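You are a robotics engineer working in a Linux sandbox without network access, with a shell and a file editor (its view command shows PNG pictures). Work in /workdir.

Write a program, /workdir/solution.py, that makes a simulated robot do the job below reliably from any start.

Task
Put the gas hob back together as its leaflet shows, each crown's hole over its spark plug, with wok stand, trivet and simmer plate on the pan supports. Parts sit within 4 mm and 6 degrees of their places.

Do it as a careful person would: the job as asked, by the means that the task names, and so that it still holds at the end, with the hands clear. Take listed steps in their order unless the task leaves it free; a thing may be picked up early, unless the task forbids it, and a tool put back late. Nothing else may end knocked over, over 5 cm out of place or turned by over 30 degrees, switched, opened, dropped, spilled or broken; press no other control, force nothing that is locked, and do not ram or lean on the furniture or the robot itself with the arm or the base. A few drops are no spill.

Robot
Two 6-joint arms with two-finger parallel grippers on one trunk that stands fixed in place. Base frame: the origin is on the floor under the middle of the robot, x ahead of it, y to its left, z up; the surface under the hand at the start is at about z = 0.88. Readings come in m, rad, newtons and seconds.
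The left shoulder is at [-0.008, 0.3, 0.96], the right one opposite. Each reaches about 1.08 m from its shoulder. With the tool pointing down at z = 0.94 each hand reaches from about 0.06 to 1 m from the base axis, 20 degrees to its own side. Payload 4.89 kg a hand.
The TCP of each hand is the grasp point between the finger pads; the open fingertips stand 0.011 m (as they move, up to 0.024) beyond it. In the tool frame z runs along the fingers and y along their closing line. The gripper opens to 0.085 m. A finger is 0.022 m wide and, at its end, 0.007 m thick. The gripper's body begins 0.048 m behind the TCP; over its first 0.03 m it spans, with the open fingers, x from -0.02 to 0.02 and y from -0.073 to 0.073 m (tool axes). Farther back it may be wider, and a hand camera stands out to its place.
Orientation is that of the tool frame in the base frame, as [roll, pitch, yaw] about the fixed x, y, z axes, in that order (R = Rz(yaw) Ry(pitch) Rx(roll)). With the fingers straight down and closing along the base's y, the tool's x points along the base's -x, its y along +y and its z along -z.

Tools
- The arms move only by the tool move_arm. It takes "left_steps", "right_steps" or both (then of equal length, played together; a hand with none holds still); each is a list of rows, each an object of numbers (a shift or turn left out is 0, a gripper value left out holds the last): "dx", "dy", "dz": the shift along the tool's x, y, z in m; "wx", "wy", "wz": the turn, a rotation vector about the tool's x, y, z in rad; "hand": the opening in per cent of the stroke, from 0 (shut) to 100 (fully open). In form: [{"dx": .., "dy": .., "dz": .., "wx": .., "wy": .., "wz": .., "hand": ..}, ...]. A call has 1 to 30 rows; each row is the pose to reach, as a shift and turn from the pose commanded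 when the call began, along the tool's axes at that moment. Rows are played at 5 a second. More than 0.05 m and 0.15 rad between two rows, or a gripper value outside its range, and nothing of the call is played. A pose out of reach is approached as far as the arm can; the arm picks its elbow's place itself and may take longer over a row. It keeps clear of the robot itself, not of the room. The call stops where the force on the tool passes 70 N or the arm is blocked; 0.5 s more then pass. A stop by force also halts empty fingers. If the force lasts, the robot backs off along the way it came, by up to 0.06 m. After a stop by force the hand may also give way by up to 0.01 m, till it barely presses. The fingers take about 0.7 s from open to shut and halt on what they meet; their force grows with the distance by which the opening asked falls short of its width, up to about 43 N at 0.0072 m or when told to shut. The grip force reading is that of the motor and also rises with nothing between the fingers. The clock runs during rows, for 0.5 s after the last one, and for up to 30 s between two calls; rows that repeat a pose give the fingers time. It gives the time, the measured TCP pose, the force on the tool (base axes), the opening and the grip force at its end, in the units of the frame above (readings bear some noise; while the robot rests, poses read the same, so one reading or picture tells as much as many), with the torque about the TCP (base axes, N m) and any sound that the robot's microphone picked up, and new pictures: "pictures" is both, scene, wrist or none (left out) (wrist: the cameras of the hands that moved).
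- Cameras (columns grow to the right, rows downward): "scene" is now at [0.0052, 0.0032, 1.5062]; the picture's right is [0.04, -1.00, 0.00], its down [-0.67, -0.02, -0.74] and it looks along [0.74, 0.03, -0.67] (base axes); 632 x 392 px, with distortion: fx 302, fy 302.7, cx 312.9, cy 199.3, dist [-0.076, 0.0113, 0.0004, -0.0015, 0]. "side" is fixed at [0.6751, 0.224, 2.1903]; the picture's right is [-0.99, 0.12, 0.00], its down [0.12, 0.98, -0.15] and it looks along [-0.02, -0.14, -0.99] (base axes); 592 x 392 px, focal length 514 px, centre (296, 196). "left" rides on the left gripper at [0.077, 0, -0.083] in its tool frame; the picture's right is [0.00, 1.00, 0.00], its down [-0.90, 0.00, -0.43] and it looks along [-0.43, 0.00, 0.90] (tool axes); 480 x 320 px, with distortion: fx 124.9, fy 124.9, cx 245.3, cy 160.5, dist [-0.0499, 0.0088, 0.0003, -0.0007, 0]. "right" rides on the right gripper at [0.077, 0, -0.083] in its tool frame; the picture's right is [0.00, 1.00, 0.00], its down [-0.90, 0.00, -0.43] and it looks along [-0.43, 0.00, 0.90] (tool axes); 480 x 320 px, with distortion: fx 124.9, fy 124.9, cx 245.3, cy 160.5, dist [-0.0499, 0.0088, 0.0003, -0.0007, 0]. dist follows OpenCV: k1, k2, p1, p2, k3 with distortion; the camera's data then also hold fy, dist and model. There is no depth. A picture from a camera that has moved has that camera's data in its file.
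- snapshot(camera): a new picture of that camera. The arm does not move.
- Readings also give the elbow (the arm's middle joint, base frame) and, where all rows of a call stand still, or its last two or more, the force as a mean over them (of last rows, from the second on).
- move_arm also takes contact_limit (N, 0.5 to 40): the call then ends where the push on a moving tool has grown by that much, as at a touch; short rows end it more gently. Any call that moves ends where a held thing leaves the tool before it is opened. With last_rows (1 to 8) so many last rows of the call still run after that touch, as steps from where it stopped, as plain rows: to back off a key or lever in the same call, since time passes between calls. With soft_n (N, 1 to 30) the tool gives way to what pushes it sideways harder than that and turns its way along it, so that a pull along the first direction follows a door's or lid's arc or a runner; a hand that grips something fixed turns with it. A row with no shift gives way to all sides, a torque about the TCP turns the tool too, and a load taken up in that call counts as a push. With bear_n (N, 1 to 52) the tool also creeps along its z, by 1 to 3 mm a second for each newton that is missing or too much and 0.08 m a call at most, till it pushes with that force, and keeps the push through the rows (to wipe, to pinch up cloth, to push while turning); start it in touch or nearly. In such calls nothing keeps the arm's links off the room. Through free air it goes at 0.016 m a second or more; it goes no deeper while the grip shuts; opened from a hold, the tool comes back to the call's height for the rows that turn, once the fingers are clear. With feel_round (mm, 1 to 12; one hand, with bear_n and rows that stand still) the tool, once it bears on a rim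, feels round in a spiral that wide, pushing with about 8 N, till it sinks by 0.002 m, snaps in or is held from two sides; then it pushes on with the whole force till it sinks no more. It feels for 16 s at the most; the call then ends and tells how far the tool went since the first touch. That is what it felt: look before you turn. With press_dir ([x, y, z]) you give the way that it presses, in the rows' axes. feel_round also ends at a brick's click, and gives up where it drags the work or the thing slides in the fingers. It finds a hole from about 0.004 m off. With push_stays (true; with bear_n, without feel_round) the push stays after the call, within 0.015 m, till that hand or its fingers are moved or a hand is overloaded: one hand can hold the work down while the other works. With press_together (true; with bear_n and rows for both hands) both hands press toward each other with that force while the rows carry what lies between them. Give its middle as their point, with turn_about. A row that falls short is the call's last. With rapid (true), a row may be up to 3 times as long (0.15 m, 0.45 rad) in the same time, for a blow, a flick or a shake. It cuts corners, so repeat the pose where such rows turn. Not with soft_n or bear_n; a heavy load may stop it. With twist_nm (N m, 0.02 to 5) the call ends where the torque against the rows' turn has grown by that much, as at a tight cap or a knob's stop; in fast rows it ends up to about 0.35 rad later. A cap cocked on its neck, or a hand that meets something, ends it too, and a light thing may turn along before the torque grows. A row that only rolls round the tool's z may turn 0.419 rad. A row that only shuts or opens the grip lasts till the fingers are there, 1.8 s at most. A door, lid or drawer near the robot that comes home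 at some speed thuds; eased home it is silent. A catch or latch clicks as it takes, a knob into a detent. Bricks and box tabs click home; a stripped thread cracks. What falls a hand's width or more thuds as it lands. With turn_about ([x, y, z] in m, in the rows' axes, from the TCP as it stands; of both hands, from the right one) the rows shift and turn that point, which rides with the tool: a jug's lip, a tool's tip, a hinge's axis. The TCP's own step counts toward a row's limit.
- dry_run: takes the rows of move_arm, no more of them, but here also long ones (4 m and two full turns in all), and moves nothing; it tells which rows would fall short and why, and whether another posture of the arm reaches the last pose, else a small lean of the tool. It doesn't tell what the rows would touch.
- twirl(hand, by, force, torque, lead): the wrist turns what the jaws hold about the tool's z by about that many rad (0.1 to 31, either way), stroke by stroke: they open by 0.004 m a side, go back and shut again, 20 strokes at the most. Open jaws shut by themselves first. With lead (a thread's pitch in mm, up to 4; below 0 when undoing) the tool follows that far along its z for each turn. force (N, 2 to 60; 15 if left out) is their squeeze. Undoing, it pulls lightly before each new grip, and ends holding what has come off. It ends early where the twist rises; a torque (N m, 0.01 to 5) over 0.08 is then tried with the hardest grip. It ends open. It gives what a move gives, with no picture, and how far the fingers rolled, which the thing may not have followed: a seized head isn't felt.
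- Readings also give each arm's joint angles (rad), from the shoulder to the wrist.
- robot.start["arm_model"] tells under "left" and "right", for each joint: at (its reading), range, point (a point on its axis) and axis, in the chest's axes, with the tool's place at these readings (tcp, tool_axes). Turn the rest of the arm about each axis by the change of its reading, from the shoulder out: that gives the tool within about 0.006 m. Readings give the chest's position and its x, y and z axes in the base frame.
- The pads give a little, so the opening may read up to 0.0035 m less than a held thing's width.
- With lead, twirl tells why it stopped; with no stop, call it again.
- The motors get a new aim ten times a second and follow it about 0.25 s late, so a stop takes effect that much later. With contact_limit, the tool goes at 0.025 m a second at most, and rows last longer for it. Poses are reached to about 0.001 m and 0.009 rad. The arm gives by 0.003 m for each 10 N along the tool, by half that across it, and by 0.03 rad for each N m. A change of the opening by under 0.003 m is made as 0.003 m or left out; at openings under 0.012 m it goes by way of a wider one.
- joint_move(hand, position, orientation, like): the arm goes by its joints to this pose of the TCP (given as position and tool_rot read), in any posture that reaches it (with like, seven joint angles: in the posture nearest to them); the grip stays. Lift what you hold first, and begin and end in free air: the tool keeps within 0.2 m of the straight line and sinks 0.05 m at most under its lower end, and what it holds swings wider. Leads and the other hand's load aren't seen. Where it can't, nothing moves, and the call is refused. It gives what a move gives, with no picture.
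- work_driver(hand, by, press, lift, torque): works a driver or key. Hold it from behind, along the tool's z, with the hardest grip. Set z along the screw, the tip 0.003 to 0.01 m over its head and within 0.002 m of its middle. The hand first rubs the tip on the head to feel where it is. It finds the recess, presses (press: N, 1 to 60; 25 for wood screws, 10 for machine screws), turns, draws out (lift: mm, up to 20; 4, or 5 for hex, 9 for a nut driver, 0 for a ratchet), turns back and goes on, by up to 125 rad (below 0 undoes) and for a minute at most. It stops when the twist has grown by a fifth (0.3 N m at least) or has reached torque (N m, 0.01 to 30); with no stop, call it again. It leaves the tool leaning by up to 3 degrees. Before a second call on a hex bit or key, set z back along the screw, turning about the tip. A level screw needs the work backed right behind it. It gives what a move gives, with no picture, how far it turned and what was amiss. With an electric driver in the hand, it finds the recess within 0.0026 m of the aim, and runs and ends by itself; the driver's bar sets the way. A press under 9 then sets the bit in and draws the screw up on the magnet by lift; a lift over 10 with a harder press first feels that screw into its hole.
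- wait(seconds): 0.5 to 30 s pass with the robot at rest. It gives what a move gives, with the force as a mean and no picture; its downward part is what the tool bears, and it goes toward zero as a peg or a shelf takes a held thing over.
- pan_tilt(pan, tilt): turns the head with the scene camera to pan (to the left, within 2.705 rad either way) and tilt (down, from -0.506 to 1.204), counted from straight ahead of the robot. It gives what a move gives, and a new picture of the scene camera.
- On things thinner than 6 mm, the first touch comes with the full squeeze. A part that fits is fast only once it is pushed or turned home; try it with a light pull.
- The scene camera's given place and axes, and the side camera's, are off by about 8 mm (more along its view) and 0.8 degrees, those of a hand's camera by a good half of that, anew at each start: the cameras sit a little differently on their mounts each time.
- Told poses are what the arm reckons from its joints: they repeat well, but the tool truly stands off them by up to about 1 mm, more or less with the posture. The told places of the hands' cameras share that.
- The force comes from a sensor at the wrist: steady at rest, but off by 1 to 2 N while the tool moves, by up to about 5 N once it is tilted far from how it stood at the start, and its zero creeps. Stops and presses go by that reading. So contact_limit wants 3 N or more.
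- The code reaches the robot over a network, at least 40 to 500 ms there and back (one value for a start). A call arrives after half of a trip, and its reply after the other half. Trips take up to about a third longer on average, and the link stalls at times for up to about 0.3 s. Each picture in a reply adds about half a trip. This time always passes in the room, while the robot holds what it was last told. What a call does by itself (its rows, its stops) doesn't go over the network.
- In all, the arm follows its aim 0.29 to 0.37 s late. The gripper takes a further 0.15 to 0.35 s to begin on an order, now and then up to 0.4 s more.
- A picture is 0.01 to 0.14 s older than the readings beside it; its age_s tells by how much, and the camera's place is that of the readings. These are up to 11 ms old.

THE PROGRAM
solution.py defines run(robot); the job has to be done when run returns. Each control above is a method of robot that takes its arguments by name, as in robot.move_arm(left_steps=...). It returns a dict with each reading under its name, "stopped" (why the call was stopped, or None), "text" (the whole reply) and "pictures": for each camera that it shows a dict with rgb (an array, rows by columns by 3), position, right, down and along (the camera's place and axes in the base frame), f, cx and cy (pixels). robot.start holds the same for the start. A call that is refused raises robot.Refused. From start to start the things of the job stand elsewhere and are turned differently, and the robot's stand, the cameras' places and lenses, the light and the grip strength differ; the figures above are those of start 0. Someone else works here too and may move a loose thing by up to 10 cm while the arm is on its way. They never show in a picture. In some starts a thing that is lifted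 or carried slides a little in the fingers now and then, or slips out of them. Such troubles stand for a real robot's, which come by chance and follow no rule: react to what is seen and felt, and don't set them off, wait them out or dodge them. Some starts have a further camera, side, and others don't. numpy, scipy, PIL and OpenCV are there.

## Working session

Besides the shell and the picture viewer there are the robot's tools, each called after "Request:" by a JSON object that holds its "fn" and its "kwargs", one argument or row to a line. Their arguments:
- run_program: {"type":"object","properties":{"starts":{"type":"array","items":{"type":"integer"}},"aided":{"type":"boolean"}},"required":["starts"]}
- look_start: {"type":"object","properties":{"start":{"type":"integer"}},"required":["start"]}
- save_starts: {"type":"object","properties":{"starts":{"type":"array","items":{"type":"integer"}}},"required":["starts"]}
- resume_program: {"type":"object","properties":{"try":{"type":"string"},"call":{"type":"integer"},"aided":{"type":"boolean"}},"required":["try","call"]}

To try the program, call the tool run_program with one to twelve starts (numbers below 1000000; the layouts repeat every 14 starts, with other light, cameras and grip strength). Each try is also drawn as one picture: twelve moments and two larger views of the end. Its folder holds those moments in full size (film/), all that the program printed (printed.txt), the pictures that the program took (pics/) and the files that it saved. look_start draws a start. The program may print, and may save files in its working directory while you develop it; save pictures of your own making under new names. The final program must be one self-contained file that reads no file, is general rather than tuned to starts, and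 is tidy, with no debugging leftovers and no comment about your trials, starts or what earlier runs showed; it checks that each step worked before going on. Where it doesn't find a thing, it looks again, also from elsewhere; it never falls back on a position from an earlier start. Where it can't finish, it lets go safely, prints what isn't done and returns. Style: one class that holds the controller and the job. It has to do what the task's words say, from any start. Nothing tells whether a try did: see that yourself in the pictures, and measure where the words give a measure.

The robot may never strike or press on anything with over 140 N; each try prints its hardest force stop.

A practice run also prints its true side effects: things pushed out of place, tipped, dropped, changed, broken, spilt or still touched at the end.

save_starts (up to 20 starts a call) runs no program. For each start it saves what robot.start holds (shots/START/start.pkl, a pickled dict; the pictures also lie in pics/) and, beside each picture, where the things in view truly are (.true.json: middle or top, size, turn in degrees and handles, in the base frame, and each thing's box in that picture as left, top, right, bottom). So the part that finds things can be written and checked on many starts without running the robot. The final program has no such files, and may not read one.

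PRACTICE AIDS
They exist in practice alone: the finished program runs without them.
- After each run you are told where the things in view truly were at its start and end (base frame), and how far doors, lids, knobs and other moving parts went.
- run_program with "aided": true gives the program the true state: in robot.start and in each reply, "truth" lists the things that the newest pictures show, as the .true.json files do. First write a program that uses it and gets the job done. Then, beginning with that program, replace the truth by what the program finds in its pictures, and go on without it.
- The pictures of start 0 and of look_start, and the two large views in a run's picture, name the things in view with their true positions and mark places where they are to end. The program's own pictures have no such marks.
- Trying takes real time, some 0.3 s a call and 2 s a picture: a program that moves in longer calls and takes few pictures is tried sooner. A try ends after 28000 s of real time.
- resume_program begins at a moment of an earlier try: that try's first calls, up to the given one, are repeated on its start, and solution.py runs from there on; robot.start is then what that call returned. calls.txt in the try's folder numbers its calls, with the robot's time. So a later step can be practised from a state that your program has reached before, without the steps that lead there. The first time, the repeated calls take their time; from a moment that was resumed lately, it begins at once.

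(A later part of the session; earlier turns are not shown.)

```bash
cd /workdir; cat > tab.py <<'E'
import json,pickle,glob
import numpy as np
T={}
for s in range(14):
    th={}
    for f in glob.glob(f'shots/{s}/pics/*.true.json'):
        for t in json.load(open(f))['things']:
            if 'size' not in t: print(s,f,t); continue
            th[t['name']]=t
    for n,t in th.items(): T.setdefault(n,[]).append((s,t))
for n in sorted(T):
    print(n, set(tuple(t['size']) for s,t in T[n]), len(T[n]))
    print('   ',' | '.join(f"{t['centre'][0]:.3f},{t['centre'][1]:.3f},{t['centre'][2]:.3f},{t['yaw']:.0f}"+(f",t{t['tilt']}" if t['tilt'] else '') for s,t in T[n]))
E
python3 tab.py
```

```text
1 shots/1/pics/000_side.true.json {'name': 'medium burner knob', 'centre': [0.533, -0.34, 0.896], 'handles': [[0.533, -0.34, 0.905]], 'moves': 'turns', 'axis': [0.0, 0.0, 1.0], 'pivot': [0.533, -0.34, 0.886], 'now': 0.0, 'shut_open': [0.0, 270.0], 'box': [373, 303, 387, 317]}
1 shots/1/pics/000_side.true.json {'name': 'hood fan switch', 'centre': [0.614, -0.276, 1.609], 'moves': 'slides', 'axis': [0.0, -1.0, 0.0], 'now': 0.0, 'shut_open': [0.0, 0.028], 'box': [429, 152, 444, 166]}
1 shots/1/pics/000_scene.true.json {'name': 'medium burner knob', 'centre': [0.533, -0.34, 0.896], 'handles': [[0.533, -0.34, 0.905]], 'moves': 'turns', 'axis': [0.0, 0.0, 1.0], 'pivot': [0.533, -0.34, 0.886], 'now': 0.0, 'shut_open': [0.0, 270.0], 'box': [477, 242, 492, 258]}
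1 shots/1/pics/000_scene.true.json {'name': 'hood fan switch', 'centre': [0.614, -0.276, 1.609], 'moves': 'slides', 'axis': [0.0, -1.0, 0.0], 'now': 0.0, 'shut_open': [0.0, 0.028]}
1 shots/1/pics/000_right.true.json {'name': 'medium burner knob', 'centre': [0.533, -0.34, 0.896], 'handles': [[0.533, -0.34, 0.905]], 'moves': 'turns', 'axis': [0.0, 0.0, 1.0], 'pivot': [0.533, -0.34, 0.886], 'now': 0.0, 'shut_open': [0.0, 270.0], 'box': [209, 151, 218, 161]}
1 shots/1/pics/000_right.true.json {'name': 'hood fan switch', 'centre': [0.614, -0.276, 1.609], 'moves': 'slides', 'axis': [0.0, -1.0, 0.0], 'now': 0.0, 'shut_open': [0.0, 0.028]}
1 shots/1/pics/000_left.true.json {'name': 'medium burner knob', 'centre': [0.533, -0.34, 0.896], 'handles': [[0.533, -0.34, 0.905]], 'moves': 'turns', 'axis': [0.0, 0.0, 1.0], 'pivot': [0.533, -0.34, 0.886], 'now': 0.0, 'shut_open': [0.0, 270.0], 'box': [128, 163, 139, 172]}
1 shots/1/pics/000_left.true.json {'name': 'hood fan switch', 'centre': [0.614, -0.276, 1.609], 'moves': 'slides', 'axis': [0.0, -1.0, 0.0], 'now': 0.0, 'shut_open': [0.0, 0.028]}
2 shots/2/pics/000_side.true.json {'name': 'medium burner knob', 'centre': [0.533, -0.24, 0.896], 'handles': [[0.533, -0.24, 0.905]], 'moves': 'turns', 'axis': [0.0, 0.0, 1.0], 'pivot': [0.533, -0.24, 0.886], 'now': 0.0, 'shut_open': [0.0, 270.0]}
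2 shots/2/pics/000_scene.true.json {'name': 'medium burner knob', 'centre': [0.533, -0.24, 0.896], 'handles': [[0.533, -0.24, 0.905]], 'moves': 'turns', 'axis': [0.0, 0.0, 1.0], 'pivot': [0.533, -0.24, 0.886], 'now': 0.0, 'shut_open': [0.0, 270.0], 'box': [472, 251, 488, 268]}
2 shots/2/pics/000_right.true.json {'name': 'medium burner knob', 'centre': [0.533, -0.24, 0.896], 'handles': [[0.533, -0.24, 0.905]], 'moves': 'turns', 'axis': [0.0, 0.0, 1.0], 'pivot': [0.533, -0.24, 0.886], 'now': 0.0, 'shut_open': [0.0, 270.0], 'box': [206, 162, 216, 172]}
2 shots/2/pics/000_left.true.json {'name': 'medium burner knob', 'centre': [0.533, -0.24, 0.896], 'handles': [[0.533, -0.24, 0.905]], 'moves': 'turns', 'axis': [0.0, 0.0, 1.0], 'pivot': [0.533, -0.24, 0.886], 'now': 0.0, 'shut_open': [0.0, 270.0], 'box': [101, 137, 115, 147]}
4 shots/4/pics/000_side.true.json {'name': 'hood fan switch', 'centre': [0.614, -0.226, 1.609], 'moves': 'slides', 'axis': [0.0, -1.0, 0.0], 'now': 0.0, 'shut_open': [0.0, 0.028], 'box': [474, 189, 491, 203]}
4 shots/4/pics/000_side.true.json {'name': 'hood light switch', 'centre': [0.614, -0.326, 1.609], 'moves': 'slides', 'axis': [0.0, -1.0, 0.0], 'now': 0.0, 'shut_open': [0.0, 0.028], 'box': [539, 233, 558, 247]}
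4 shots/4/pics/000_scene.true.json {'name': 'hood fan switch', 'centre': [0.614, -0.226, 1.609], 'moves': 'slides', 'axis': [0.0, -1.0, 0.0], 'now': 0.0, 'shut_open': [0.0, 0.028]}
4 shots/4/pics/000_scene.true.json {'name': 'hood light switch', 'centre': [0.614, -0.326, 1.609], 'moves': 'slides', 'axis': [0.0, -1.0, 0.0], 'now': 0.0, 'shut_open': [0.0, 0.028]}
4 shots/4/pics/000_right.true.json {'name': 'hood fan switch', 'centre': [0.614, -0.226, 1.609], 'moves': 'slides', 'axis': [0.0, -1.0, 0.0], 'now': 0.0, 'shut_open': [0.0, 0.028]}
4 shots/4/pics/000_right.true.json {'name': 'hood light switch', 'centre': [0.614, -0.326, 1.609], 'moves': 'slides', 'axis': [0.0, -1.0, 0.0], 'now': 0.0, 'shut_open': [0.0, 0.028]}
4 shots/4/pics/000_left.true.json {'name': 'hood fan switch', 'centre': [0.614, -0.226, 1.609], 'moves': 'slides', 'axis': [0.0, -1.0, 0.0], 'now': 0.0, 'shut_open': [0.0, 0.028]}
4 shots/4/pics/000_left.true.json {'name': 'hood light switch', 'centre': [0.614, -0.326, 1.609], 'moves': 'slides', 'axis': [0.0, -1.0, 0.0], 'now': 0.0, 'shut_open': [0.0, 0.028]}
5 shots/5/pics/000_side.true.json {'name': 'medium burner knob', 'centre': [0.533, -0.24, 0.896], 'handles': [[0.533, -0.24, 0.905]], 'moves': 'turns', 'axis': [0.0, 0.0, 1.0], 'pivot': [0.533, -0.24, 0.886], 'now': 0.0, 'shut_open': [0.0, 270.0], 'box': [383, 291, 396, 304]}
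5 shots/5/pics/000_side.true.json {'name': 'wok burner knob', 'centre': [0.533, -0.3, 0.896], 'handles': [[0.533, -0.3, 0.905]], 'moves': 'turns', 'axis': [0.0, 0.0, 1.0], 'pivot': [0.533, -0.3, 0.886], 'now': 0.0, 'shut_open': [0.0, 270.0], 'box': [402, 298, 415, 311]}
5 shots/5/pics/000_scene.true.json {'name': 'medium burner knob', 'centre': [0.533, -0.24, 0.896], 'handles': [[0.533, -0.24, 0.905]], 'moves': 'turns', 'axis': [0.0, 0.0, 1.0], 'pivot': [0.533, -0.24, 0.886], 'now': 0.0, 'shut_open': [0.0, 270.0], 'box': [467, 282, 486, 302]}
5 shots/5/pics/000_scene.true.json {'name': 'wok burner knob', 'centre': [0.533, -0.3, 0.896], 'handles': [[0.533, -0.3, 0.905]], 'moves': 'turns', 'axis': [0.0, 0.0, 1.0], 'pivot': [0.533, -0.3, 0.886], 'now': 0.0, 'shut_open': [0.0, 270.0], 'box': [494, 287, 513, 306]}
5 shots/5/pics/000_right.true.json {'name': 'medium burner knob', 'centre': [0.533, -0.24, 0.896], 'handles': [[0.533, -0.24, 0.905]], 'moves': 'turns', 'axis': [0.0, 0.0, 1.0], 'pivot': [0.533, -0.24, 0.886], 'now': 0.0, 'shut_open': [0.0, 270.0], 'box': [200, 160, 209, 170]}
5 shots/5/pics/000_right.true.json {'name': 'wok burner knob', 'centre': [0.533, -0.3, 0.896], 'handles': [[0.533, -0.3, 0.905]], 'moves': 'turns', 'axis': [0.0, 0.0, 1.0], 'pivot': [0.533, -0.3, 0.886], 'now': 0.0, 'shut_open': [0.0, 270.0], 'box': [184, 160, 194, 170]}
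5 shots/5/pics/000_left.true.json {'name': 'medium burner knob', 'centre': [0.533, -0.24, 0.896], 'handles': [[0.533, -0.24, 0.905]], 'moves': 'turns', 'axis': [0.0, 0.0, 1.0], 'pivot': [0.533, -0.24, 0.886], 'now': 0.0, 'shut_open': [0.0, 270.0], 'box': [156, 159, 165, 168]}
5 shots/5/pics/000_left.true.json {'name': 'wok burner knob', 'centre': [0.533, -0.3, 0.896], 'handles': [[0.533, -0.3, 0.905]], 'moves': 'turns', 'axis': [0.0, 0.0, 1.0], 'pivot': [0.533, -0.3, 0.886], 'now': 0.0, 'shut_open': [0.0, 270.0], 'box': [144, 160, 153, 168]}
7 shots/7/pics/000_side.true.json {'name': 'medium burner knob', 'centre': [0.533, -0.24, 0.896], 'handles': [[0.533, -0.24, 0.905]], 'moves': 'turns', 'axis': [0.0, 0.0, 1.0], 'pivot': [0.533, -0.24, 0.886], 'now': 0.0, 'shut_open': [0.0, 270.0], 'box': [371, 311, 382, 326]}
7 shots/7/pics/000_side.true.json {'name': 'wok burner knob', 'centre': [0.533, -0.3, 0.896], 'handles': [[0.533, -0.3, 0.905]], 'moves': 'turns', 'axis': [0.0, 0.0, 1.0], 'pivot': [0.533, -0.3, 0.886], 'now': 0.0, 'shut_open': [0.0, 270.0], 'box': [386, 326, 400, 341]}
7 shots/7/pics/000_scene.true.json {'name': 'medium burner knob', 'centre': [0.533, -0.24, 0.896], 'handles': [[0.533, -0.24, 0.905]], 'moves': 'turns', 'axis': [0.0, 0.0, 1.0], 'pivot': [0.533, -0.24, 0.886], 'now': 0.0, 'shut_open': [0.0, 270.0], 'box': [437, 258, 452, 275]}
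7 shots/7/pics/000_scene.true.json {'name': 'wok burner knob', 'centre': [0.533, -0.3, 0.896], 'handles': [[0.533, -0.3, 0.905]], 'moves': 'turns', 'axis': [0.0, 0.0, 1.0], 'pivot': [0.533, -0.3, 0.886], 'now': 0.0, 'shut_open': [0.0, 270.0], 'box': [460, 262, 474, 278]}
7 shots/7/pics/000_right.true.json {'name': 'medium burner knob', 'centre': [0.533, -0.24, 0.896], 'handles': [[0.533, -0.24, 0.905]], 'moves': 'turns', 'axis': [0.0, 0.0, 1.0], 'pivot': [0.533, -0.24, 0.886], 'now': 0.0, 'shut_open': [0.0, 270.0], 'box': [211, 147, 222, 158]}
7 shots/7/pics/000_right.true.json {'name': 'wok burner knob', 'centre': [0.533, -0.3, 0.896], 'handles': [[0.533, -0.3, 0.905]], 'moves': 'turns', 'axis': [0.0, 0.0, 1.0], 'pivot': [0.533, -0.3, 0.886], 'now': 0.0, 'shut_open': [0.0, 270.0], 'box': [194, 147, 205, 158]}
7 shots/7/pics/000_left.true.json {'name': 'medium burner knob', 'centre': [0.533, -0.24, 0.896], 'handles': [[0.533, -0.24, 0.905]], 'moves': 'turns', 'axis': [0.0, 0.0, 1.0], 'pivot': [0.533, -0.24, 0.886], 'now': 0.0, 'shut_open': [0.0, 270.0], 'box': [124, 153, 135, 163]}
7 shots/7/pics/000_left.true.json {'name': 'wok burner knob', 'centre': [0.533, -0.3, 0.896], 'handles': [[0.533, -0.3, 0.905]], 'moves': 'turns', 'axis': [0.0, 0.0, 1.0], 'pivot': [0.533, -0.3, 0.886], 'now': 0.0, 'shut_open': [0.0, 270.0], 'box': [110, 153, 122, 163]}
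8 shots/8/pics/000_side.true.json {'name': 'medium burner knob', 'centre': [0.533, -0.39, 0.896], 'handles': [[0.533, -0.39, 0.905]], 'moves': 'turns', 'axis': [0.0, 0.0, 1.0], 'pivot': [0.533, -0.39, 0.886], 'now': 0.0, 'shut_open': [0.0, 270.0], 'box': [379, 114, 390, 124]}
8 shots/8/pics/000_side.true.json {'name': 'wok burner knob', 'centre': [0.533, -0.45, 0.896], 'handles': [[0.533, -0.45, 0.905]], 'moves': 'turns', 'axis': [0.0, 0.0, 1.0], 'pivot': [0.533, -0.45, 0.886], 'now': 0.0, 'shut_open': [0.0, 270.0], 'box': [386, 102, 397, 112]}
8 shots/8/pics/000_scene.true.json {'name': 'medium burner knob', 'centre': [0.533, -0.39, 0.896], 'handles': [[0.533, -0.39, 0.905]], 'moves': 'turns', 'axis': [0.0, 0.0, 1.0], 'pivot': [0.533, -0.39, 0.886], 'now': 0.0, 'shut_open': [0.0, 270.0], 'box': [483, 254, 500, 272]}
8 shots/8/pics/000_scene.true.json {'name': 'wok burner knob', 'centre': [0.533, -0.45, 0.896], 'handles': [[0.533, -0.45, 0.905]], 'moves': 'turns', 'axis': [0.0, 0.0, 1.0], 'pivot': [0.533, -0.45, 0.886], 'now': 0.0, 'shut_open': [0.0, 270.0], 'box': [507, 255, 524, 273]}
8 shots/8/pics/000_right.true.json {'name': 'medium burner knob', 'centre': [0.533, -0.39, 0.896], 'handles': [[0.533, -0.39, 0.905]], 'moves': 'turns', 'axis': [0.0, 0.0, 1.0], 'pivot': [0.533, -0.39, 0.886], 'now': 0.0, 'shut_open': [0.0, 270.0], 'box': [184, 146, 194, 157]}
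8 shots/8/pics/000_right.true.json {'name': 'wok burner knob', 'centre': [0.533, -0.45, 0.896], 'handles': [[0.533, -0.45, 0.905]], 'moves': 'turns', 'axis': [0.0, 0.0, 1.0], 'pivot': [0.533, -0.45, 0.886], 'now': 0.0, 'shut_open': [0.0, 270.0], 'box': [168, 146, 179, 157]}
8 shots/8/pics/000_left.true.json {'name': 'medium burner knob', 'centre': [0.533, -0.39, 0.896], 'handles': [[0.533, -0.39, 0.905]], 'moves': 'turns', 'axis': [0.0, 0.0, 1.0], 'pivot': [0.533, -0.39, 0.886], 'now': 0.0, 'shut_open': [0.0, 270.0], 'box': [130, 157, 140, 166]}
8 shots/8/pics/000_left.true.json {'name': 'wok burner knob', 'centre': [0.533, -0.45, 0.896], 'handles': [[0.533, -0.45, 0.905]], 'moves': 'turns', 'axis': [0.0, 0.0, 1.0], 'pivot': [0.533, -0.45, 0.886], 'now': 0.0, 'shut_open': [0.0, 270.0], 'box': [118, 157, 128, 166]}
9 shots/9/pics/000_side.true.json {'name': 'medium burner knob', 'centre': [0.278, -0.547, 0.896], 'handles': [[0.278, -0.547, 0.905]], 'moves': 'turns', 'axis': [0.0, 0.0, 1.0], 'pivot': [0.278, -0.547, 0.886], 'now': 0.0, 'shut_open': [0.0, 270.0]}
9 shots/9/pics/000_side.true.json {'name': 'hood fan switch', 'centre': [0.38, -0.558, 1.609], 'moves': 'slides', 'axis': [-0.71, -0.71, 0.0], 'now': 0.0, 'shut_open': [0.0, 0.028], 'box': [439, 156, 454, 170]}
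9 shots/9/pics/000_scene.true.json {'name': 'medium burner knob', 'centre': [0.278, -0.547, 0.896], 'handles': [[0.278, -0.547, 0.905]], 'moves': 'turns', 'axis': [0.0, 0.0, 1.0], 'pivot': [0.278, -0.547, 0.886], 'now': 0.0, 'shut_open': [0.0, 270.0], 'box': [477, 252, 496, 271]}
9 shots/9/pics/000_scene.true.json {'name': 'hood fan switch', 'centre': [0.38, -0.558, 1.609], 'moves': 'slides', 'axis': [-0.71, -0.71, 0.0], 'now': 0.0, 'shut_open': [0.0, 0.028]}
9 shots/9/pics/000_right.true.json {'name': 'medium burner knob', 'centre': [0.278, -0.547, 0.896], 'handles': [[0.278, -0.547, 0.905]], 'moves': 'turns', 'axis': [0.0, 0.0, 1.0], 'pivot': [0.278, -0.547, 0.886], 'now': 0.0, 'shut_open': [0.0, 270.0], 'box': [208, 101, 219, 113]}
9 shots/9/pics/000_right.true.json {'name': 'hood fan switch', 'centre': [0.38, -0.558, 1.609], 'moves': 'slides', 'axis': [-0.71, -0.71, 0.0], 'now': 0.0, 'shut_open': [0.0, 0.028]}
9 shots/9/pics/000_left.true.json {'name': 'medium burner knob', 'centre': [0.278, -0.547, 0.896], 'handles': [[0.278, -0.547, 0.905]], 'moves': 'turns', 'axis': [0.0, 0.0, 1.0], 'pivot': [0.278, -0.547, 0.886], 'now': 0.0, 'shut_open': [0.0, 270.0], 'box': [65, 84, 85, 98]}
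9 shots/9/pics/000_left.true.json {'name': 'hood fan switch', 'centre': [0.38, -0.558, 1.609], 'moves': 'slides', 'axis': [-0.71, -0.71, 0.0], 'now': 0.0, 'shut_open': [0.0, 0.028]}
10 shots/10/pics/000_side.true.json {'name': 'hood fan switch', 'centre': [0.614, -0.226, 1.609], 'moves': 'slides', 'axis': [0.0, -1.0, 0.0], 'now': 0.0, 'shut_open': [0.0, 0.028], 'box': [450, 70, 466, 83]}
10 shots/10/pics/000_side.true.json {'name': 'hood light switch', 'centre': [0.614, -0.326, 1.609], 'moves': 'slides', 'axis': [0.0, -1.0, 0.0], 'now': 0.0, 'shut_open': [0.0, 0.028], 'box': [528, 71, 545, 84]}
10 shots/10/pics/000_scene.true.json {'name': 'hood fan switch', 'centre': [0.614, -0.226, 1.609], 'moves': 'slides', 'axis': [0.0, -1.0, 0.0], 'now': 0.0, 'shut_open': [0.0, 0.028]}
10 shots/10/pics/000_scene.true.json {'name': 'hood light switch', 'centre': [0.614, -0.326, 1.609], 'moves': 'slides', 'axis': [0.0, -1.0, 0.0], 'now': 0.0, 'shut_open': [0.0, 0.028]}
10 shots/10/pics/000_right.true.json {'name': 'hood fan switch', 'centre': [0.614, -0.226, 1.609], 'moves': 'slides', 'axis': [0.0, -1.0, 0.0], 'now': 0.0, 'shut_open': [0.0, 0.028]}
10 shots/10/pics/000_right.true.json {'name': 'hood light switch', 'centre': [0.614, -0.326, 1.609], 'moves': 'slides', 'axis': [0.0, -1.0, 0.0], 'now': 0.0, 'shut_open': [0.0, 0.028]}
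10 shots/10/pics/000_left.true.json {'name': 'hood fan switch', 'centre': [0.614, -0.226, 1.609], 'moves': 'slides', 'axis': [0.0, -1.0, 0.0], 'now': 0.0, 'shut_open': [0.0, 0.028]}
10 shots/10/pics/000_left.true.json {'name': 'hood light switch', 'centre': [0.614, -0.326, 1.609], 'moves': 'slides', 'axis': [0.0, -1.0, 0.0], 'now': 0.0, 'shut_open': [0.0, 0.028]}
11 shots/11/pics/000_side.true.json {'name': 'medium burner knob', 'centre': [0.533, -0.24, 0.896], 'handles': [[0.533, -0.24, 0.905]], 'moves': 'turns', 'axis': [0.0, 0.0, 1.0], 'pivot': [0.533, -0.24, 0.886], 'now': 0.0, 'shut_open': [0.0, 270.0], 'box': [314, 41, 327, 55]}
11 shots/11/pics/000_side.true.json {'name': 'wok burner knob', 'centre': [0.533, -0.3, 0.896], 'handles': [[0.533, -0.3, 0.905]], 'moves': 'turns', 'axis': [0.0, 0.0, 1.0], 'pivot': [0.533, -0.3, 0.886], 'now': 0.0, 'shut_open': [0.0, 270.0], 'box': [311, 21, 324, 35]}
11 shots/11/pics/000_scene.true.json {'name': 'medium burner knob', 'centre': [0.533, -0.24, 0.896], 'handles': [[0.533, -0.24, 0.905]], 'moves': 'turns', 'axis': [0.0, 0.0, 1.0], 'pivot': [0.533, -0.24, 0.886], 'now': 0.0, 'shut_open': [0.0, 270.0], 'box': [480, 279, 499, 301]}
11 shots/11/pics/000_scene.true.json {'name': 'wok burner knob', 'centre': [0.533, -0.3, 0.896], 'handles': [[0.533, -0.3, 0.905]], 'moves': 'turns', 'axis': [0.0, 0.0, 1.0], 'pivot': [0.533, -0.3, 0.886], 'now': 0.0, 'shut_open': [0.0, 270.0], 'box': [508, 286, 527, 306]}
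11 shots/11/pics/000_right.true.json {'name': 'medium burner knob', 'centre': [0.533, -0.24, 0.896], 'handles': [[0.533, -0.24, 0.905]], 'moves': 'turns', 'axis': [0.0, 0.0, 1.0], 'pivot': [0.533, -0.24, 0.886], 'now': 0.0, 'shut_open': [0.0, 270.0], 'box': [202, 144, 213, 156]}
11 shots/11/pics/000_right.true.json {'name': 'wok burner knob', 'centre': [0.533, -0.3, 0.896], 'handles': [[0.533, -0.3, 0.905]], 'moves': 'turns', 'axis': [0.0, 0.0, 1.0], 'pivot': [0.533, -0.3, 0.886], 'now': 0.0, 'shut_open': [0.0, 270.0], 'box': [185, 144, 196, 156]}
11 shots/11/pics/000_left.true.json {'name': 'medium burner knob', 'centre': [0.533, -0.24, 0.896], 'handles': [[0.533, -0.24, 0.905]], 'moves': 'turns', 'axis': [0.0, 0.0, 1.0], 'pivot': [0.533, -0.24, 0.886], 'now': 0.0, 'shut_open': [0.0, 270.0], 'box': [122, 153, 134, 163]}
11 shots/11/pics/000_left.true.json {'name': 'wok burner knob', 'centre': [0.533, -0.3, 0.896], 'handles': [[0.533, -0.3, 0.905]], 'moves': 'turns', 'axis': [0.0, 0.0, 1.0], 'pivot': [0.533, -0.3, 0.886], 'now': 0.0, 'shut_open': [0.0, 270.0], 'box': [108, 153, 121, 163]}
12 shots/12/pics/000_side.true.json {'name': 'medium burner knob', 'centre': [0.278, -0.547, 0.896], 'handles': [[0.278, -0.547, 0.905]], 'moves': 'turns', 'axis': [0.0, 0.0, 1.0], 'pivot': [0.278, -0.547, 0.886], 'now': 0.0, 'shut_open': [0.0, 270.0], 'box': [382, 294, 391, 307]}
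12 shots/12/pics/000_side.true.json {'name': 'wok burner knob', 'centre': [0.236, -0.589, 0.896], 'handles': [[0.236, -0.589, 0.905]], 'moves': 'turns', 'axis': [0.0, 0.0, 1.0], 'pivot': [0.236, -0.589, 0.886], 'now': 0.0, 'shut_open': [0.0, 270.0], 'box': [397, 305, 411, 319]}
12 shots/12/pics/000_scene.true.json {'name': 'medium burner knob', 'centre': [0.278, -0.547, 0.896], 'handles': [[0.278, -0.547, 0.905]], 'moves': 'turns', 'axis': [0.0, 0.0, 1.0], 'pivot': [0.278, -0.547, 0.886], 'now': 0.0, 'shut_open': [0.0, 270.0], 'box': [450, 245, 467, 262]}
12 shots/12/pics/000_scene.true.json {'name': 'wok burner knob', 'centre': [0.236, -0.589, 0.896], 'handles': [[0.236, -0.589, 0.905]], 'moves': 'turns', 'axis': [0.0, 0.0, 1.0], 'pivot': [0.236, -0.589, 0.886], 'now': 0.0, 'shut_open': [0.0, 270.0], 'box': [477, 250, 494, 269]}
12 shots/12/pics/000_right.true.json {'name': 'medium burner knob', 'centre': [0.278, -0.547, 0.896], 'handles': [[0.278, -0.547, 0.905]], 'moves': 'turns', 'axis': [0.0, 0.0, 1.0], 'pivot': [0.278, -0.547, 0.886], 'now': 0.0, 'shut_open': [0.0, 270.0], 'box': [195, 119, 206, 130]}
12 shots/12/pics/000_right.true.json {'name': 'wok burner knob', 'centre': [0.236, -0.589, 0.896], 'handles': [[0.236, -0.589, 0.905]], 'moves': 'turns', 'axis': [0.0, 0.0, 1.0], 'pivot': [0.236, -0.589, 0.886], 'now': 0.0, 'shut_open': [0.0, 270.0], 'box': [180, 106, 192, 118]}
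12 shots/12/pics/000_left.true.json {'name': 'medium burner knob', 'centre': [0.278, -0.547, 0.896], 'handles': [[0.278, -0.547, 0.905]], 'moves': 'turns', 'axis': [0.0, 0.0, 1.0], 'pivot': [0.278, -0.547, 0.886], 'now': 0.0, 'shut_open': [0.0, 270.0], 'box': [95, 88, 110, 100]}
12 shots/12/pics/000_left.true.json {'name': 'wok burner knob', 'centre': [0.236, -0.589, 0.896], 'handles': [[0.236, -0.589, 0.905]], 'moves': 'turns', 'axis': [0.0, 0.0, 1.0], 'pivot': [0.236, -0.589, 0.886], 'now': 0.0, 'shut_open': [0.0, 270.0], 'box': [75, 74, 93, 87]}
13 shots/13/pics/000_side.true.json {'name': 'medium burner knob', 'centre': [0.533, -0.29, 0.896], 'handles': [[0.533, -0.29, 0.905]], 'moves': 'turns', 'axis': [0.0, 0.0, 1.0], 'pivot': [0.533, -0.29, 0.886], 'now': 0.0, 'shut_open': [0.0, 270.0], 'box': [497, 249, 513, 264]}
13 shots/13/pics/000_side.true.json {'name': 'wok burner knob', 'centre': [0.533, -0.35, 0.896], 'handles': [[0.533, -0.35, 0.905]], 'moves': 'turns', 'axis': [0.0, 0.0, 1.0], 'pivot': [0.533, -0.35, 0.886], 'now': 0.0, 'shut_open': [0.0, 270.0], 'box': [521, 249, 537, 264]}
13 shots/13/pics/000_scene.true.json {'name': 'medium burner knob', 'centre': [0.533, -0.29, 0.896], 'handles': [[0.533, -0.29, 0.905]], 'moves': 'turns', 'axis': [0.0, 0.0, 1.0], 'pivot': [0.533, -0.29, 0.886], 'now': 0.0, 'shut_open': [0.0, 270.0], 'box': [453, 252, 468, 267]}
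13 shots/13/pics/000_scene.true.json {'name': 'wok burner knob', 'centre': [0.533, -0.35, 0.896], 'handles': [[0.533, -0.35, 0.905]], 'moves': 'turns', 'axis': [0.0, 0.0, 1.0], 'pivot': [0.533, -0.35, 0.886], 'now': 0.0, 'shut_open': [0.0, 270.0], 'box': [475, 255, 490, 271]}
13 shots/13/pics/000_right.true.json {'name': 'medium burner knob', 'centre': [0.533, -0.29, 0.896], 'handles': [[0.533, -0.29, 0.905]], 'moves': 'turns', 'axis': [0.0, 0.0, 1.0], 'pivot': [0.533, -0.29, 0.886], 'now': 0.0, 'shut_open': [0.0, 270.0], 'box': [227, 130, 238, 142]}
13 shots/13/pics/000_right.true.json {'name': 'wok burner knob', 'centre': [0.533, -0.35, 0.896], 'handles': [[0.533, -0.35, 0.905]], 'moves': 'turns', 'axis': [0.0, 0.0, 1.0], 'pivot': [0.533, -0.35, 0.886], 'now': 0.0, 'shut_open': [0.0, 270.0], 'box': [208, 129, 220, 142]}
13 shots/13/pics/000_left.true.json {'name': 'medium burner knob', 'centre': [0.533, -0.29, 0.896], 'handles': [[0.533, -0.29, 0.905]], 'moves': 'turns', 'axis': [0.0, 0.0, 1.0], 'pivot': [0.533, -0.29, 0.886], 'now': 0.0, 'shut_open': [0.0, 270.0], 'box': [85, 134, 101, 146]}
13 shots/13/pics/000_left.true.json {'name': 'wok burner knob', 'centre': [0.533, -0.35, 0.896], 'handles': [[0.533, -0.35, 0.905]], 'moves': 'turns', 'axis': [0.0, 0.0, 1.0], 'pivot': [0.533, -0.35, 0.886], 'now': 0.0, 'shut_open': [0.0, 270.0], 'box': [69, 135, 86, 146]}
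brass trivet {(0.101, 0.101, 0.016)} 14
    0.454,0.015,0.888,-93 | 0.440,0.048,0.888,-90 | 0.470,0.172,0.888,-106 | 0.436,0.096,0.888,-91 | 0.453,0.117,0.888,-77 | 0.460,0.176,0.888,-78 | 0.451,0.118,0.888,-91 | 0.438,0.147,0.888,-95 | 0.440,0.002,0.888,-91 | 0.518,-0.210,0.888,-139 | 0.468,0.101,0.888,-99 | 0.422,0.190,0.888,-55 | 0.528,-0.208,0.888,-129 | 0.472,0.133,0.888,-92
large burner cap {(0.099, 0.099, 0.005)} 14
    0.738,-0.013,0.882,-90 | 0.738,0.037,0.882,-90 | 0.738,0.137,0.882,-90 | 0.722,0.067,0.882,-90 | 0.738,0.087,0.882,-90 | 0.738,0.137,0.882,-90 | 0.738,0.087,0.882,-90 | 0.738,0.137,0.882,-90 | 0.738,-0.013,0.882,-90 | 0.689,-0.425,0.882,-135 | 0.738,0.087,0.882,-90 | 0.738,0.137,0.882,-90 | 0.689,-0.425,0.882,-135 | 0.738,0.087,0.882,-90
large burner crown {(0.089, 0.089, 0.018)} 14
    0.795,0.094,0.889,-153 | 0.795,0.143,0.889,-153 | 0.795,0.243,0.889,-153 | 0.795,0.193,0.889,-153 | 0.795,0.193,0.889,-153 | 0.795,0.243,0.889,-153 | 0.795,0.193,0.889,-153 | 0.795,0.243,0.889,-153 | 0.808,0.095,0.889,-162 | 0.809,-0.392,0.889,158 | 0.795,0.193,0.889,-153 | 0.795,0.243,0.889,-153 | 0.805,-0.390,0.889,162 | 0.795,0.193,0.889,-153
left pan support {(0.277, 0.402, 0.046)} 14
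    1.031,-0.280,1.077,-89,t104 | 1.031,-0.230,1.077,-89,t104 | 1.031,-0.130,1.077,-89,t104 | 1.031,-0.180,1.077,-89,t104 | 1.031,-0.180,1.077,-89,t104 | 1.031,-0.130,1.077,-89,t104 | 1.031,-0.180,1.077,-89,t104 | 1.031,-0.130,1.077,-89,t104 | 1.031,-0.280,1.077,-89,t104 | 0.709,-0.821,1.077,-134,t104 | 1.031,-0.180,1.077,-89,t104 | 1.031,-0.130,1.077,-89,t104 | 0.709,-0.821,1.077,-134,t104 | 1.031,-0.180,1.077,-89,t104
medium burner cap {(0.074, 0.074, 0.005)} 14
    0.809,-0.062,0.882,-90 | 0.809,-0.012,0.882,-90 | 0.827,0.098,0.882,-94 | 0.809,0.038,0.882,-90 | 0.809,0.038,0.882,-90 | 0.809,0.088,0.882,-90 | 0.809,0.038,0.882,-90 | 0.809,0.088,0.882,-90 | 0.809,-0.062,0.882,-90 | 0.705,-0.510,0.882,-135 | 0.809,0.038,0.882,-90 | 0.809,0.088,0.882,-90 | 0.705,-0.510,0.882,-135 | 0.809,0.038,0.882,-90
medium burner crown {(0.065, 0.065, 0.018)} 14
    0.909,0.172,0.889,86 | 0.914,0.178,0.889,154 | 0.910,0.338,0.889,-175 | 0.918,0.200,0.889,-25 | 0.887,0.215,0.889,175 | 0.918,0.260,0.889,97 | 0.918,0.237,0.889,-117 | 0.910,0.279,0.889,3 | 0.921,0.173,0.889,114 | 0.898,-0.476,0.889,47 | 0.918,0.195,0.889,89 | 0.911,0.251,0.889,-14 | 0.921,-0.469,0.889,-113 | 0.914,0.243,0.889,96
right pan support {(0.277, 0.402, 0.046)} 14
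    1.031,-0.560,1.078,-90,t104 | 1.031,-0.511,1.078,-90,t104 | 1.031,-0.411,1.078,-90,t104 | 1.031,-0.461,1.078,-90,t104 | 1.031,-0.461,1.078,-90,t104 | 1.031,-0.411,1.078,-90,t104 | 1.031,-0.461,1.078,-90,t104 | 1.031,-0.411,1.078,-90,t104 | 1.031,-0.560,1.078,-90,t104 | 0.510,-1.019,1.078,-135,t104 | 1.031,-0.461,1.078,-90,t104 | 1.031,-0.411,1.078,-90,t104 | 0.510,-1.019,1.078,-135,t104 | 1.031,-0.461,1.078,-90,t104
simmer plate {(0.158, 0.158, 0.02)} 14
    0.364,0.103,0.890,133 | 0.359,0.129,0.890,142 | 0.347,0.233,0.890,135 | 0.351,0.171,0.890,131 | 0.359,0.192,0.890,132 | 0.367,0.281,0.890,146 | 0.376,0.210,0.890,150 | 0.393,0.259,0.890,160 | 0.369,0.091,0.890,134 | 0.519,-0.093,0.890,108 | 0.392,0.200,0.890,117 | 0.358,0.292,0.890,142 | 0.511,-0.095,0.890,87 | 0.367,0.197,0.890,135
small burner cap {(0.054, 0.054, 0.005)} 14
    0.839,-0.002,0.882,-90 | 0.839,0.048,0.882,-90 | 0.938,0.244,0.882,-148 | 0.839,0.098,0.882,-90 | 0.839,0.098,0.882,-90 | 0.839,0.148,0.882,-90 | 0.839,0.098,0.882,-90 | 0.839,0.148,0.882,-90 | 0.839,-0.002,0.882,-90 | 0.769,-0.488,0.882,-135 | 0.839,0.098,0.882,-90 | 0.839,0.148,0.882,-90 | 0.769,-0.488,0.882,-135 | 0.839,0.098,0.882,-90
small burner crown {(0.047, 0.047, 0.02)} 14
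    0.536,0.148,0.890,-10 | 0.559,0.171,0.890,-27 | 0.546,0.322,0.890,-12 | 0.552,0.238,0.890,2 | 0.544,0.223,0.890,8 | 0.545,0.292,0.890,-4 | 0.544,0.208,0.890,4 | 0.552,0.284,0.890,-15 | 0.531,0.151,0.890,0 | 0.658,-0.219,0.890,-43 | 0.555,0.237,0.890,25 | 0.531,0.285,0.890,-3 | 0.671,-0.176,0.890,-30 | 0.564,0.261,0.890,37
soap bar {(0.079, 0.05, 0.026)} 2
    0.660,0.293,0.893,-36 | 0.660,0.243,0.893,-36
wok burner crown {(0.124, 0.124, 0.022)} 14
    0.665,0.255,0.891,-98 | 0.673,0.297,0.891,-90 | 0.650,0.443,0.891,-89 | 0.577,0.379,0.891,-72 | 0.673,0.347,0.891,-90 | 0.651,0.408,0.891,-82 | 0.673,0.347,0.891,-90 | 0.656,0.420,0.891,-95 | 0.672,0.247,0.891,-90 | 0.849,-0.167,0.891,-136 | 0.673,0.347,0.891,-90 | 0.664,0.414,0.891,-92 | 0.827,-0.195,0.891,-135 | 0.602,0.382,0.891,-92
wok burner ring {(0.13, 0.13, 0.006)} 14
    0.615,-0.028,0.883,-90 | 0.589,0.048,0.883,83 | 0.615,0.122,0.883,-90 | 0.577,0.077,0.883,-90 | 0.605,0.082,0.883,-93 | 0.615,0.122,0.883,-90 | 0.615,0.072,0.883,-90 | 0.606,0.122,0.883,-92 | 0.608,-0.020,0.883,-92 | 0.592,-0.348,0.883,-135 | 0.609,0.086,0.883,-93 | 0.587,0.130,0.883,-100 | 0.592,-0.348,0.883,-135 | 0.611,0.065,0.883,-90
wok centre cap {(0.046, 0.046, 0.005)} 14
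    0.613,0.060,0.882,-90 | 0.518,0.272,0.882,19 | 0.540,0.420,0.882,8 | 0.574,0.165,0.882,-90 | 0.557,0.308,0.882,149 | 0.613,0.210,0.882,-90 | 0.613,0.160,0.882,-90 | 0.607,0.211,0.882,-92 | 0.541,0.272,0.882,-73 | 0.764,-0.090,0.882,25 | 0.529,0.383,0.882,31 | 0.541,0.360,0.882,-41 | 0.744,-0.087,0.882,145 | 0.608,0.153,0.882,-90
wok stand {(0.153, 0.153, 0.042)} 14
    0.400,0.252,0.901,-77 | 0.352,0.308,0.901,-84 | 0.346,0.406,0.901,-80 | 0.361,0.353,0.901,-81 | 0.407,0.341,0.901,-84 | 0.477,0.415,0.901,-88 | 0.377,0.352,0.901,-83 | 0.424,0.396,0.901,-91 | 0.406,0.244,0.901,-92 | 0.622,0.031,0.901,-136 | 0.380,0.353,0.901,-78 | 0.410,0.420,0.901,-90 | 0.638,0.007,0.901,-132 | 0.384,0.348,0.901,-101
```

Request:
{"fn": "look_start", "kwargs": {
  "start": 9
}}

```text
time: 0.0
left_position: [0.386, -0.0404, 1.2159]
left_tool_rot: [-3.141, 0.0, 3.141]
left_ft_force: [0.0, 0.0, 0.0]
left_ft_torque: [0.0, 0.0, 0.0]
left_grip_width: 0.0851
left_finger_force: 0.1
left_joint angles: [0.716, 0.15, 0.0, 1.22, 1.372, 1.571, 0.716]
left_elbow: [0.1028, 0.373, 1.3799]
right_position: [0.3378, -0.4471, 1.2527]
right_tool_rot: [-3.141, 0.0, 3.142]
right_ft_force: [0.0, 0.0, 0.0]
right_ft_torque: [0.0, 0.0, 0.0]
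right_grip_width: 0.0851
right_finger_force: 0.0
right_joint angles: [-0.599, -0.518, 0.0, 1.653, 1.134, 1.571, -0.599]
right_elbow: [-0.11, -0.295, 1.3291]
chest position: [-0.0, 0.0, 0.9599]
chest axes: [[1.0, 0.0002, 0.0], [-0.0002, 1.0, 0.0], [0.0, 0.0, 1.0]]
head pan, tilt: [-0.368, 0.75]
pictures: runs/002_start9/pics/000_scene.png, runs/002_start9/pics/000_right.png, runs/002_start9/pics/000_left.png, runs/002_start9/pics/000_side.png
```

```bash
cd /workdir; ls runs runs/*/ runs/*/pics; python3 -c "
from PIL import Image
im=Image.open('runs/002_start9/pics/000_scene.png'); im.resize((632*2,392*2),Image.LANCZOS).save('v/a.png')"
```

```text
runs:
002_start9

runs/002_start9/:
pics

runs/002_start9/pics:
000_left.json
000_left.png
000_right.json
000_right.png
000_scene.json
000_scene.png
000_side.json
000_side.png
```

View /workdir/v/a.png

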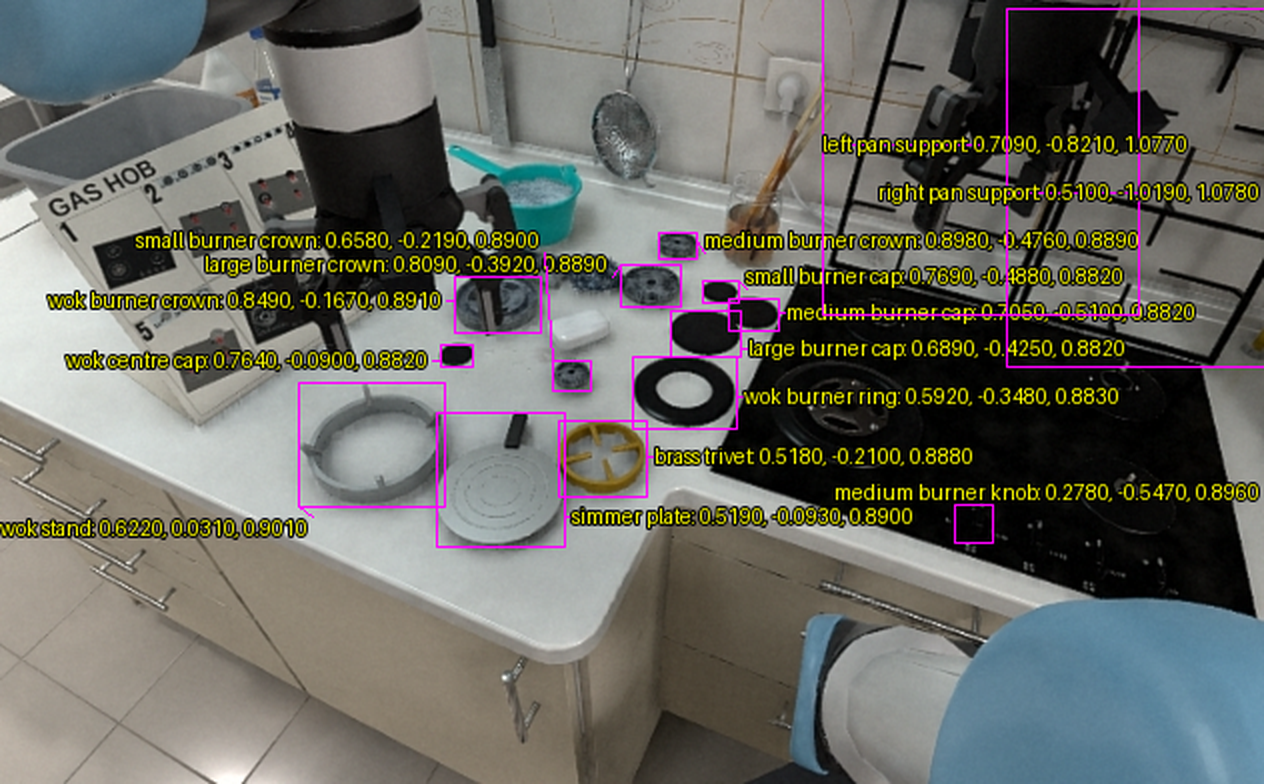

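```bash
cd /workdir; cat > lib.py <<'E'
import numpy as np, cv2, pickle, os
from scipy.spatial.transform import Rotation as Rot
def rz(a): return Rot.from_rotvec([0,0,a]).as_matrix()
def rv(v): return Rot.from_rotvec(v).as_matrix()
DOWN=np.diag([-1.,1,-1])
def down(yaw=0,tilt=0):
    "yaw: heading the hand camera looks toward; tilt: fingers lean toward that heading"
    return rz(yaw)@rv([0,-tilt,0])@DOWN
class Dev:
    def __init__(s,robot):
        s.r=robot; s.last=robot.start; s.cmd={}; s.n=0; s.log=[]
        for h in ('left','right'): s.cmd[h]=s.pose(h)
    def pose(s,h):
        return np.array(s.last[h+'_position'],float),Rot.from_euler('xyz',s.last[h+'_tool_rot']).as_matrix()
    def rows(s,h,p,R,n,hand=None):
        p0,R0=s.cmd[h]; d=R0.T@(np.array(p)-p0); w=Rot.from_matrix(R0.T@R).as_rotvec()
        out=[]
        for i in range(1,n+1):
            a=i/n; r=dict(zip(('dx','dy','dz','wx','wy','wz'),map(float,list(d*a)+list(w*a))))
            if hand is not None: r['hand']=float(hand)
            out.append(r)
        return out
    def go(s,h,p=None,R=None,hand=None,step=.045,turn=.14,hold=0,**kw):
        p0,R0=s.cmd[h]; p=p0 if p is None else np.array(p,float); R=R0 if R is None else R
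        w=Rot.from_matrix(R0.T@R).as_rotvec()
        n=int(max(1,np.ceil(np.linalg.norm(p-p0)/step),np.ceil(np.linalg.norm(w)/turn)))
        if n+hold>30:
            s.go(h,(p+p0)/2,R0@rv(w/2),hand,step,turn,**kw)
            if s.last['stopped']: return s.last
            return s.go(h,p,R,hand,step,turn,hold,**kw)
        rows=s.rows(h,p,R,n,hand); rows+=[rows[-1]]*hold
        s.last=s.r.move_arm(**{h+'_steps':rows},**kw)
        pm,Rm=s.pose(h)
        if s.last['stopped']:
            print('STOP',h,s.last['stopped'],np.round(pm,4),s.last[h+'_ft_force']); s.cmd[h]=(pm,Rm)
        else:
            s.cmd[h]=(p,R)
            e=np.linalg.norm(pm-p)
            if e>.003: print('short',h,np.round(p,3),np.round(pm,3),s.last['text'][:200].replace('\n',' '))
        return s.last
    def grip(s,h,pct,hold=3): return s.go(h,hand=pct,hold=hold)
    def snap(s,c,name=None):
        r=s.r.snapshot(camera=c); p=dict(r['pictures'][c])
        for k in r:
            if k not in('pictures','text'): p['r_'+k]=r[k]
        name=name or f'{s.n:03d}'; s.n+=1
        pickle.dump(p,open(f'{name}.pkl','wb')); return p
    def camat(s,h,target,dist,along,up=(0,0,1)):
        "tool pose that puts the hand camera at dist from target looking along"
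        a=np.array(along,float); a/=np.linalg.norm(a); u=np.array(up,float); u=u-a*(u@a); u/=np.linalg.norm(u)
        C=np.column_stack([np.cross(u,a),u,a])  # right, down(=up: picture is upside down), along
        T=np.column_stack([[0,1,0],[-.9027,0,-.4303],[-.4303,0,.9027]])
        R=C@T.T; u_,_,v_=np.linalg.svd(R); R=u_@v_
        return np.array(target)-a*dist-R@np.array([.077,0,-.083]),R
    def truth(s):
        t=s.last.get('truth'); t=t['things'] if isinstance(t,dict) else t
        return {x['name']:x for x in t}
E
cat > solution.py <<'E'
import sys,os; sys.path.insert(0,'/workdir')
print(os.getcwd())
from lib import *
def run(robot):
    d=Dev(robot)
    print(type(robot.start.get('truth')), str(robot.start.get('truth'))[:300])
    print([m for m in dir(robot) if not m.startswith('_')])
    d.go('right',[.3,-.6,1.25],down(0))
    d.go('left',[.25,.35,1.3],down(0))
    print(d.last['text'])
    d.last=robot.pan_tilt(pan=-0.2,tilt=.65); d.snap('scene','sc_a')
    d.last=robot.pan_tilt(pan=-0.3,tilt=.2); d.snap('scene','sc_b')
    d.last=robot.pan_tilt(pan=0.6,tilt=.7); d.snap('scene','sc_c')
    for name,p in dict(small=(.536,.148),wok=(.665,.255),large=(.795,.094),medium=(.909,.172),triv=(.454,.015),simmer=(.38,.103),stand=(.4,.252)).items():
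        yaw=np.arctan2(p[1]-.42,p[0]-.06)
        u=np.array([np.cos(yaw),np.sin(yaw),0])
        d.go('left',np.array([p[0],p[1],1.08])-.0*u,down(yaw))
        d.go('left',np.array([p[0],p[1],.945])+.02*u,down(yaw)); d.snap('left',name+'_a')
        d.go('left',np.array([p[0],p[1],.945])-.04*u,down(yaw)); d.snap('left',name+'_b')
        d.go('left',np.array([p[0],p[1],1.08])-.04*u,down(yaw))
    d.go('left',[.3,.3,1.25],down(0))
    for name,p in dict(bwok=(.65,-.27),bmed=(.88,-.28),blarge=(.86,-.57),bsmall=(.63,-.57)).items():
        yaw=np.arctan2(p[1]+.42,p[0]-.06)
        u=np.array([np.cos(yaw),np.sin(yaw),0])
        d.go('right',np.array([p[0],p[1],1.05])-.03*u,down(yaw)); d.snap('right',name+'_c')
        d.go('right',np.array([p[0],p[1],.945])+.0*u,down(yaw)); d.snap('right',name+'_a')
        d.go('right',np.array([p[0],p[1],.945])-.06*u,down(yaw)); d.snap('right',name+'_b')
        d.go('right',np.array([p[0],p[1],1.05])-.06*u,down(yaw))
E
```

```text
(no output)
```

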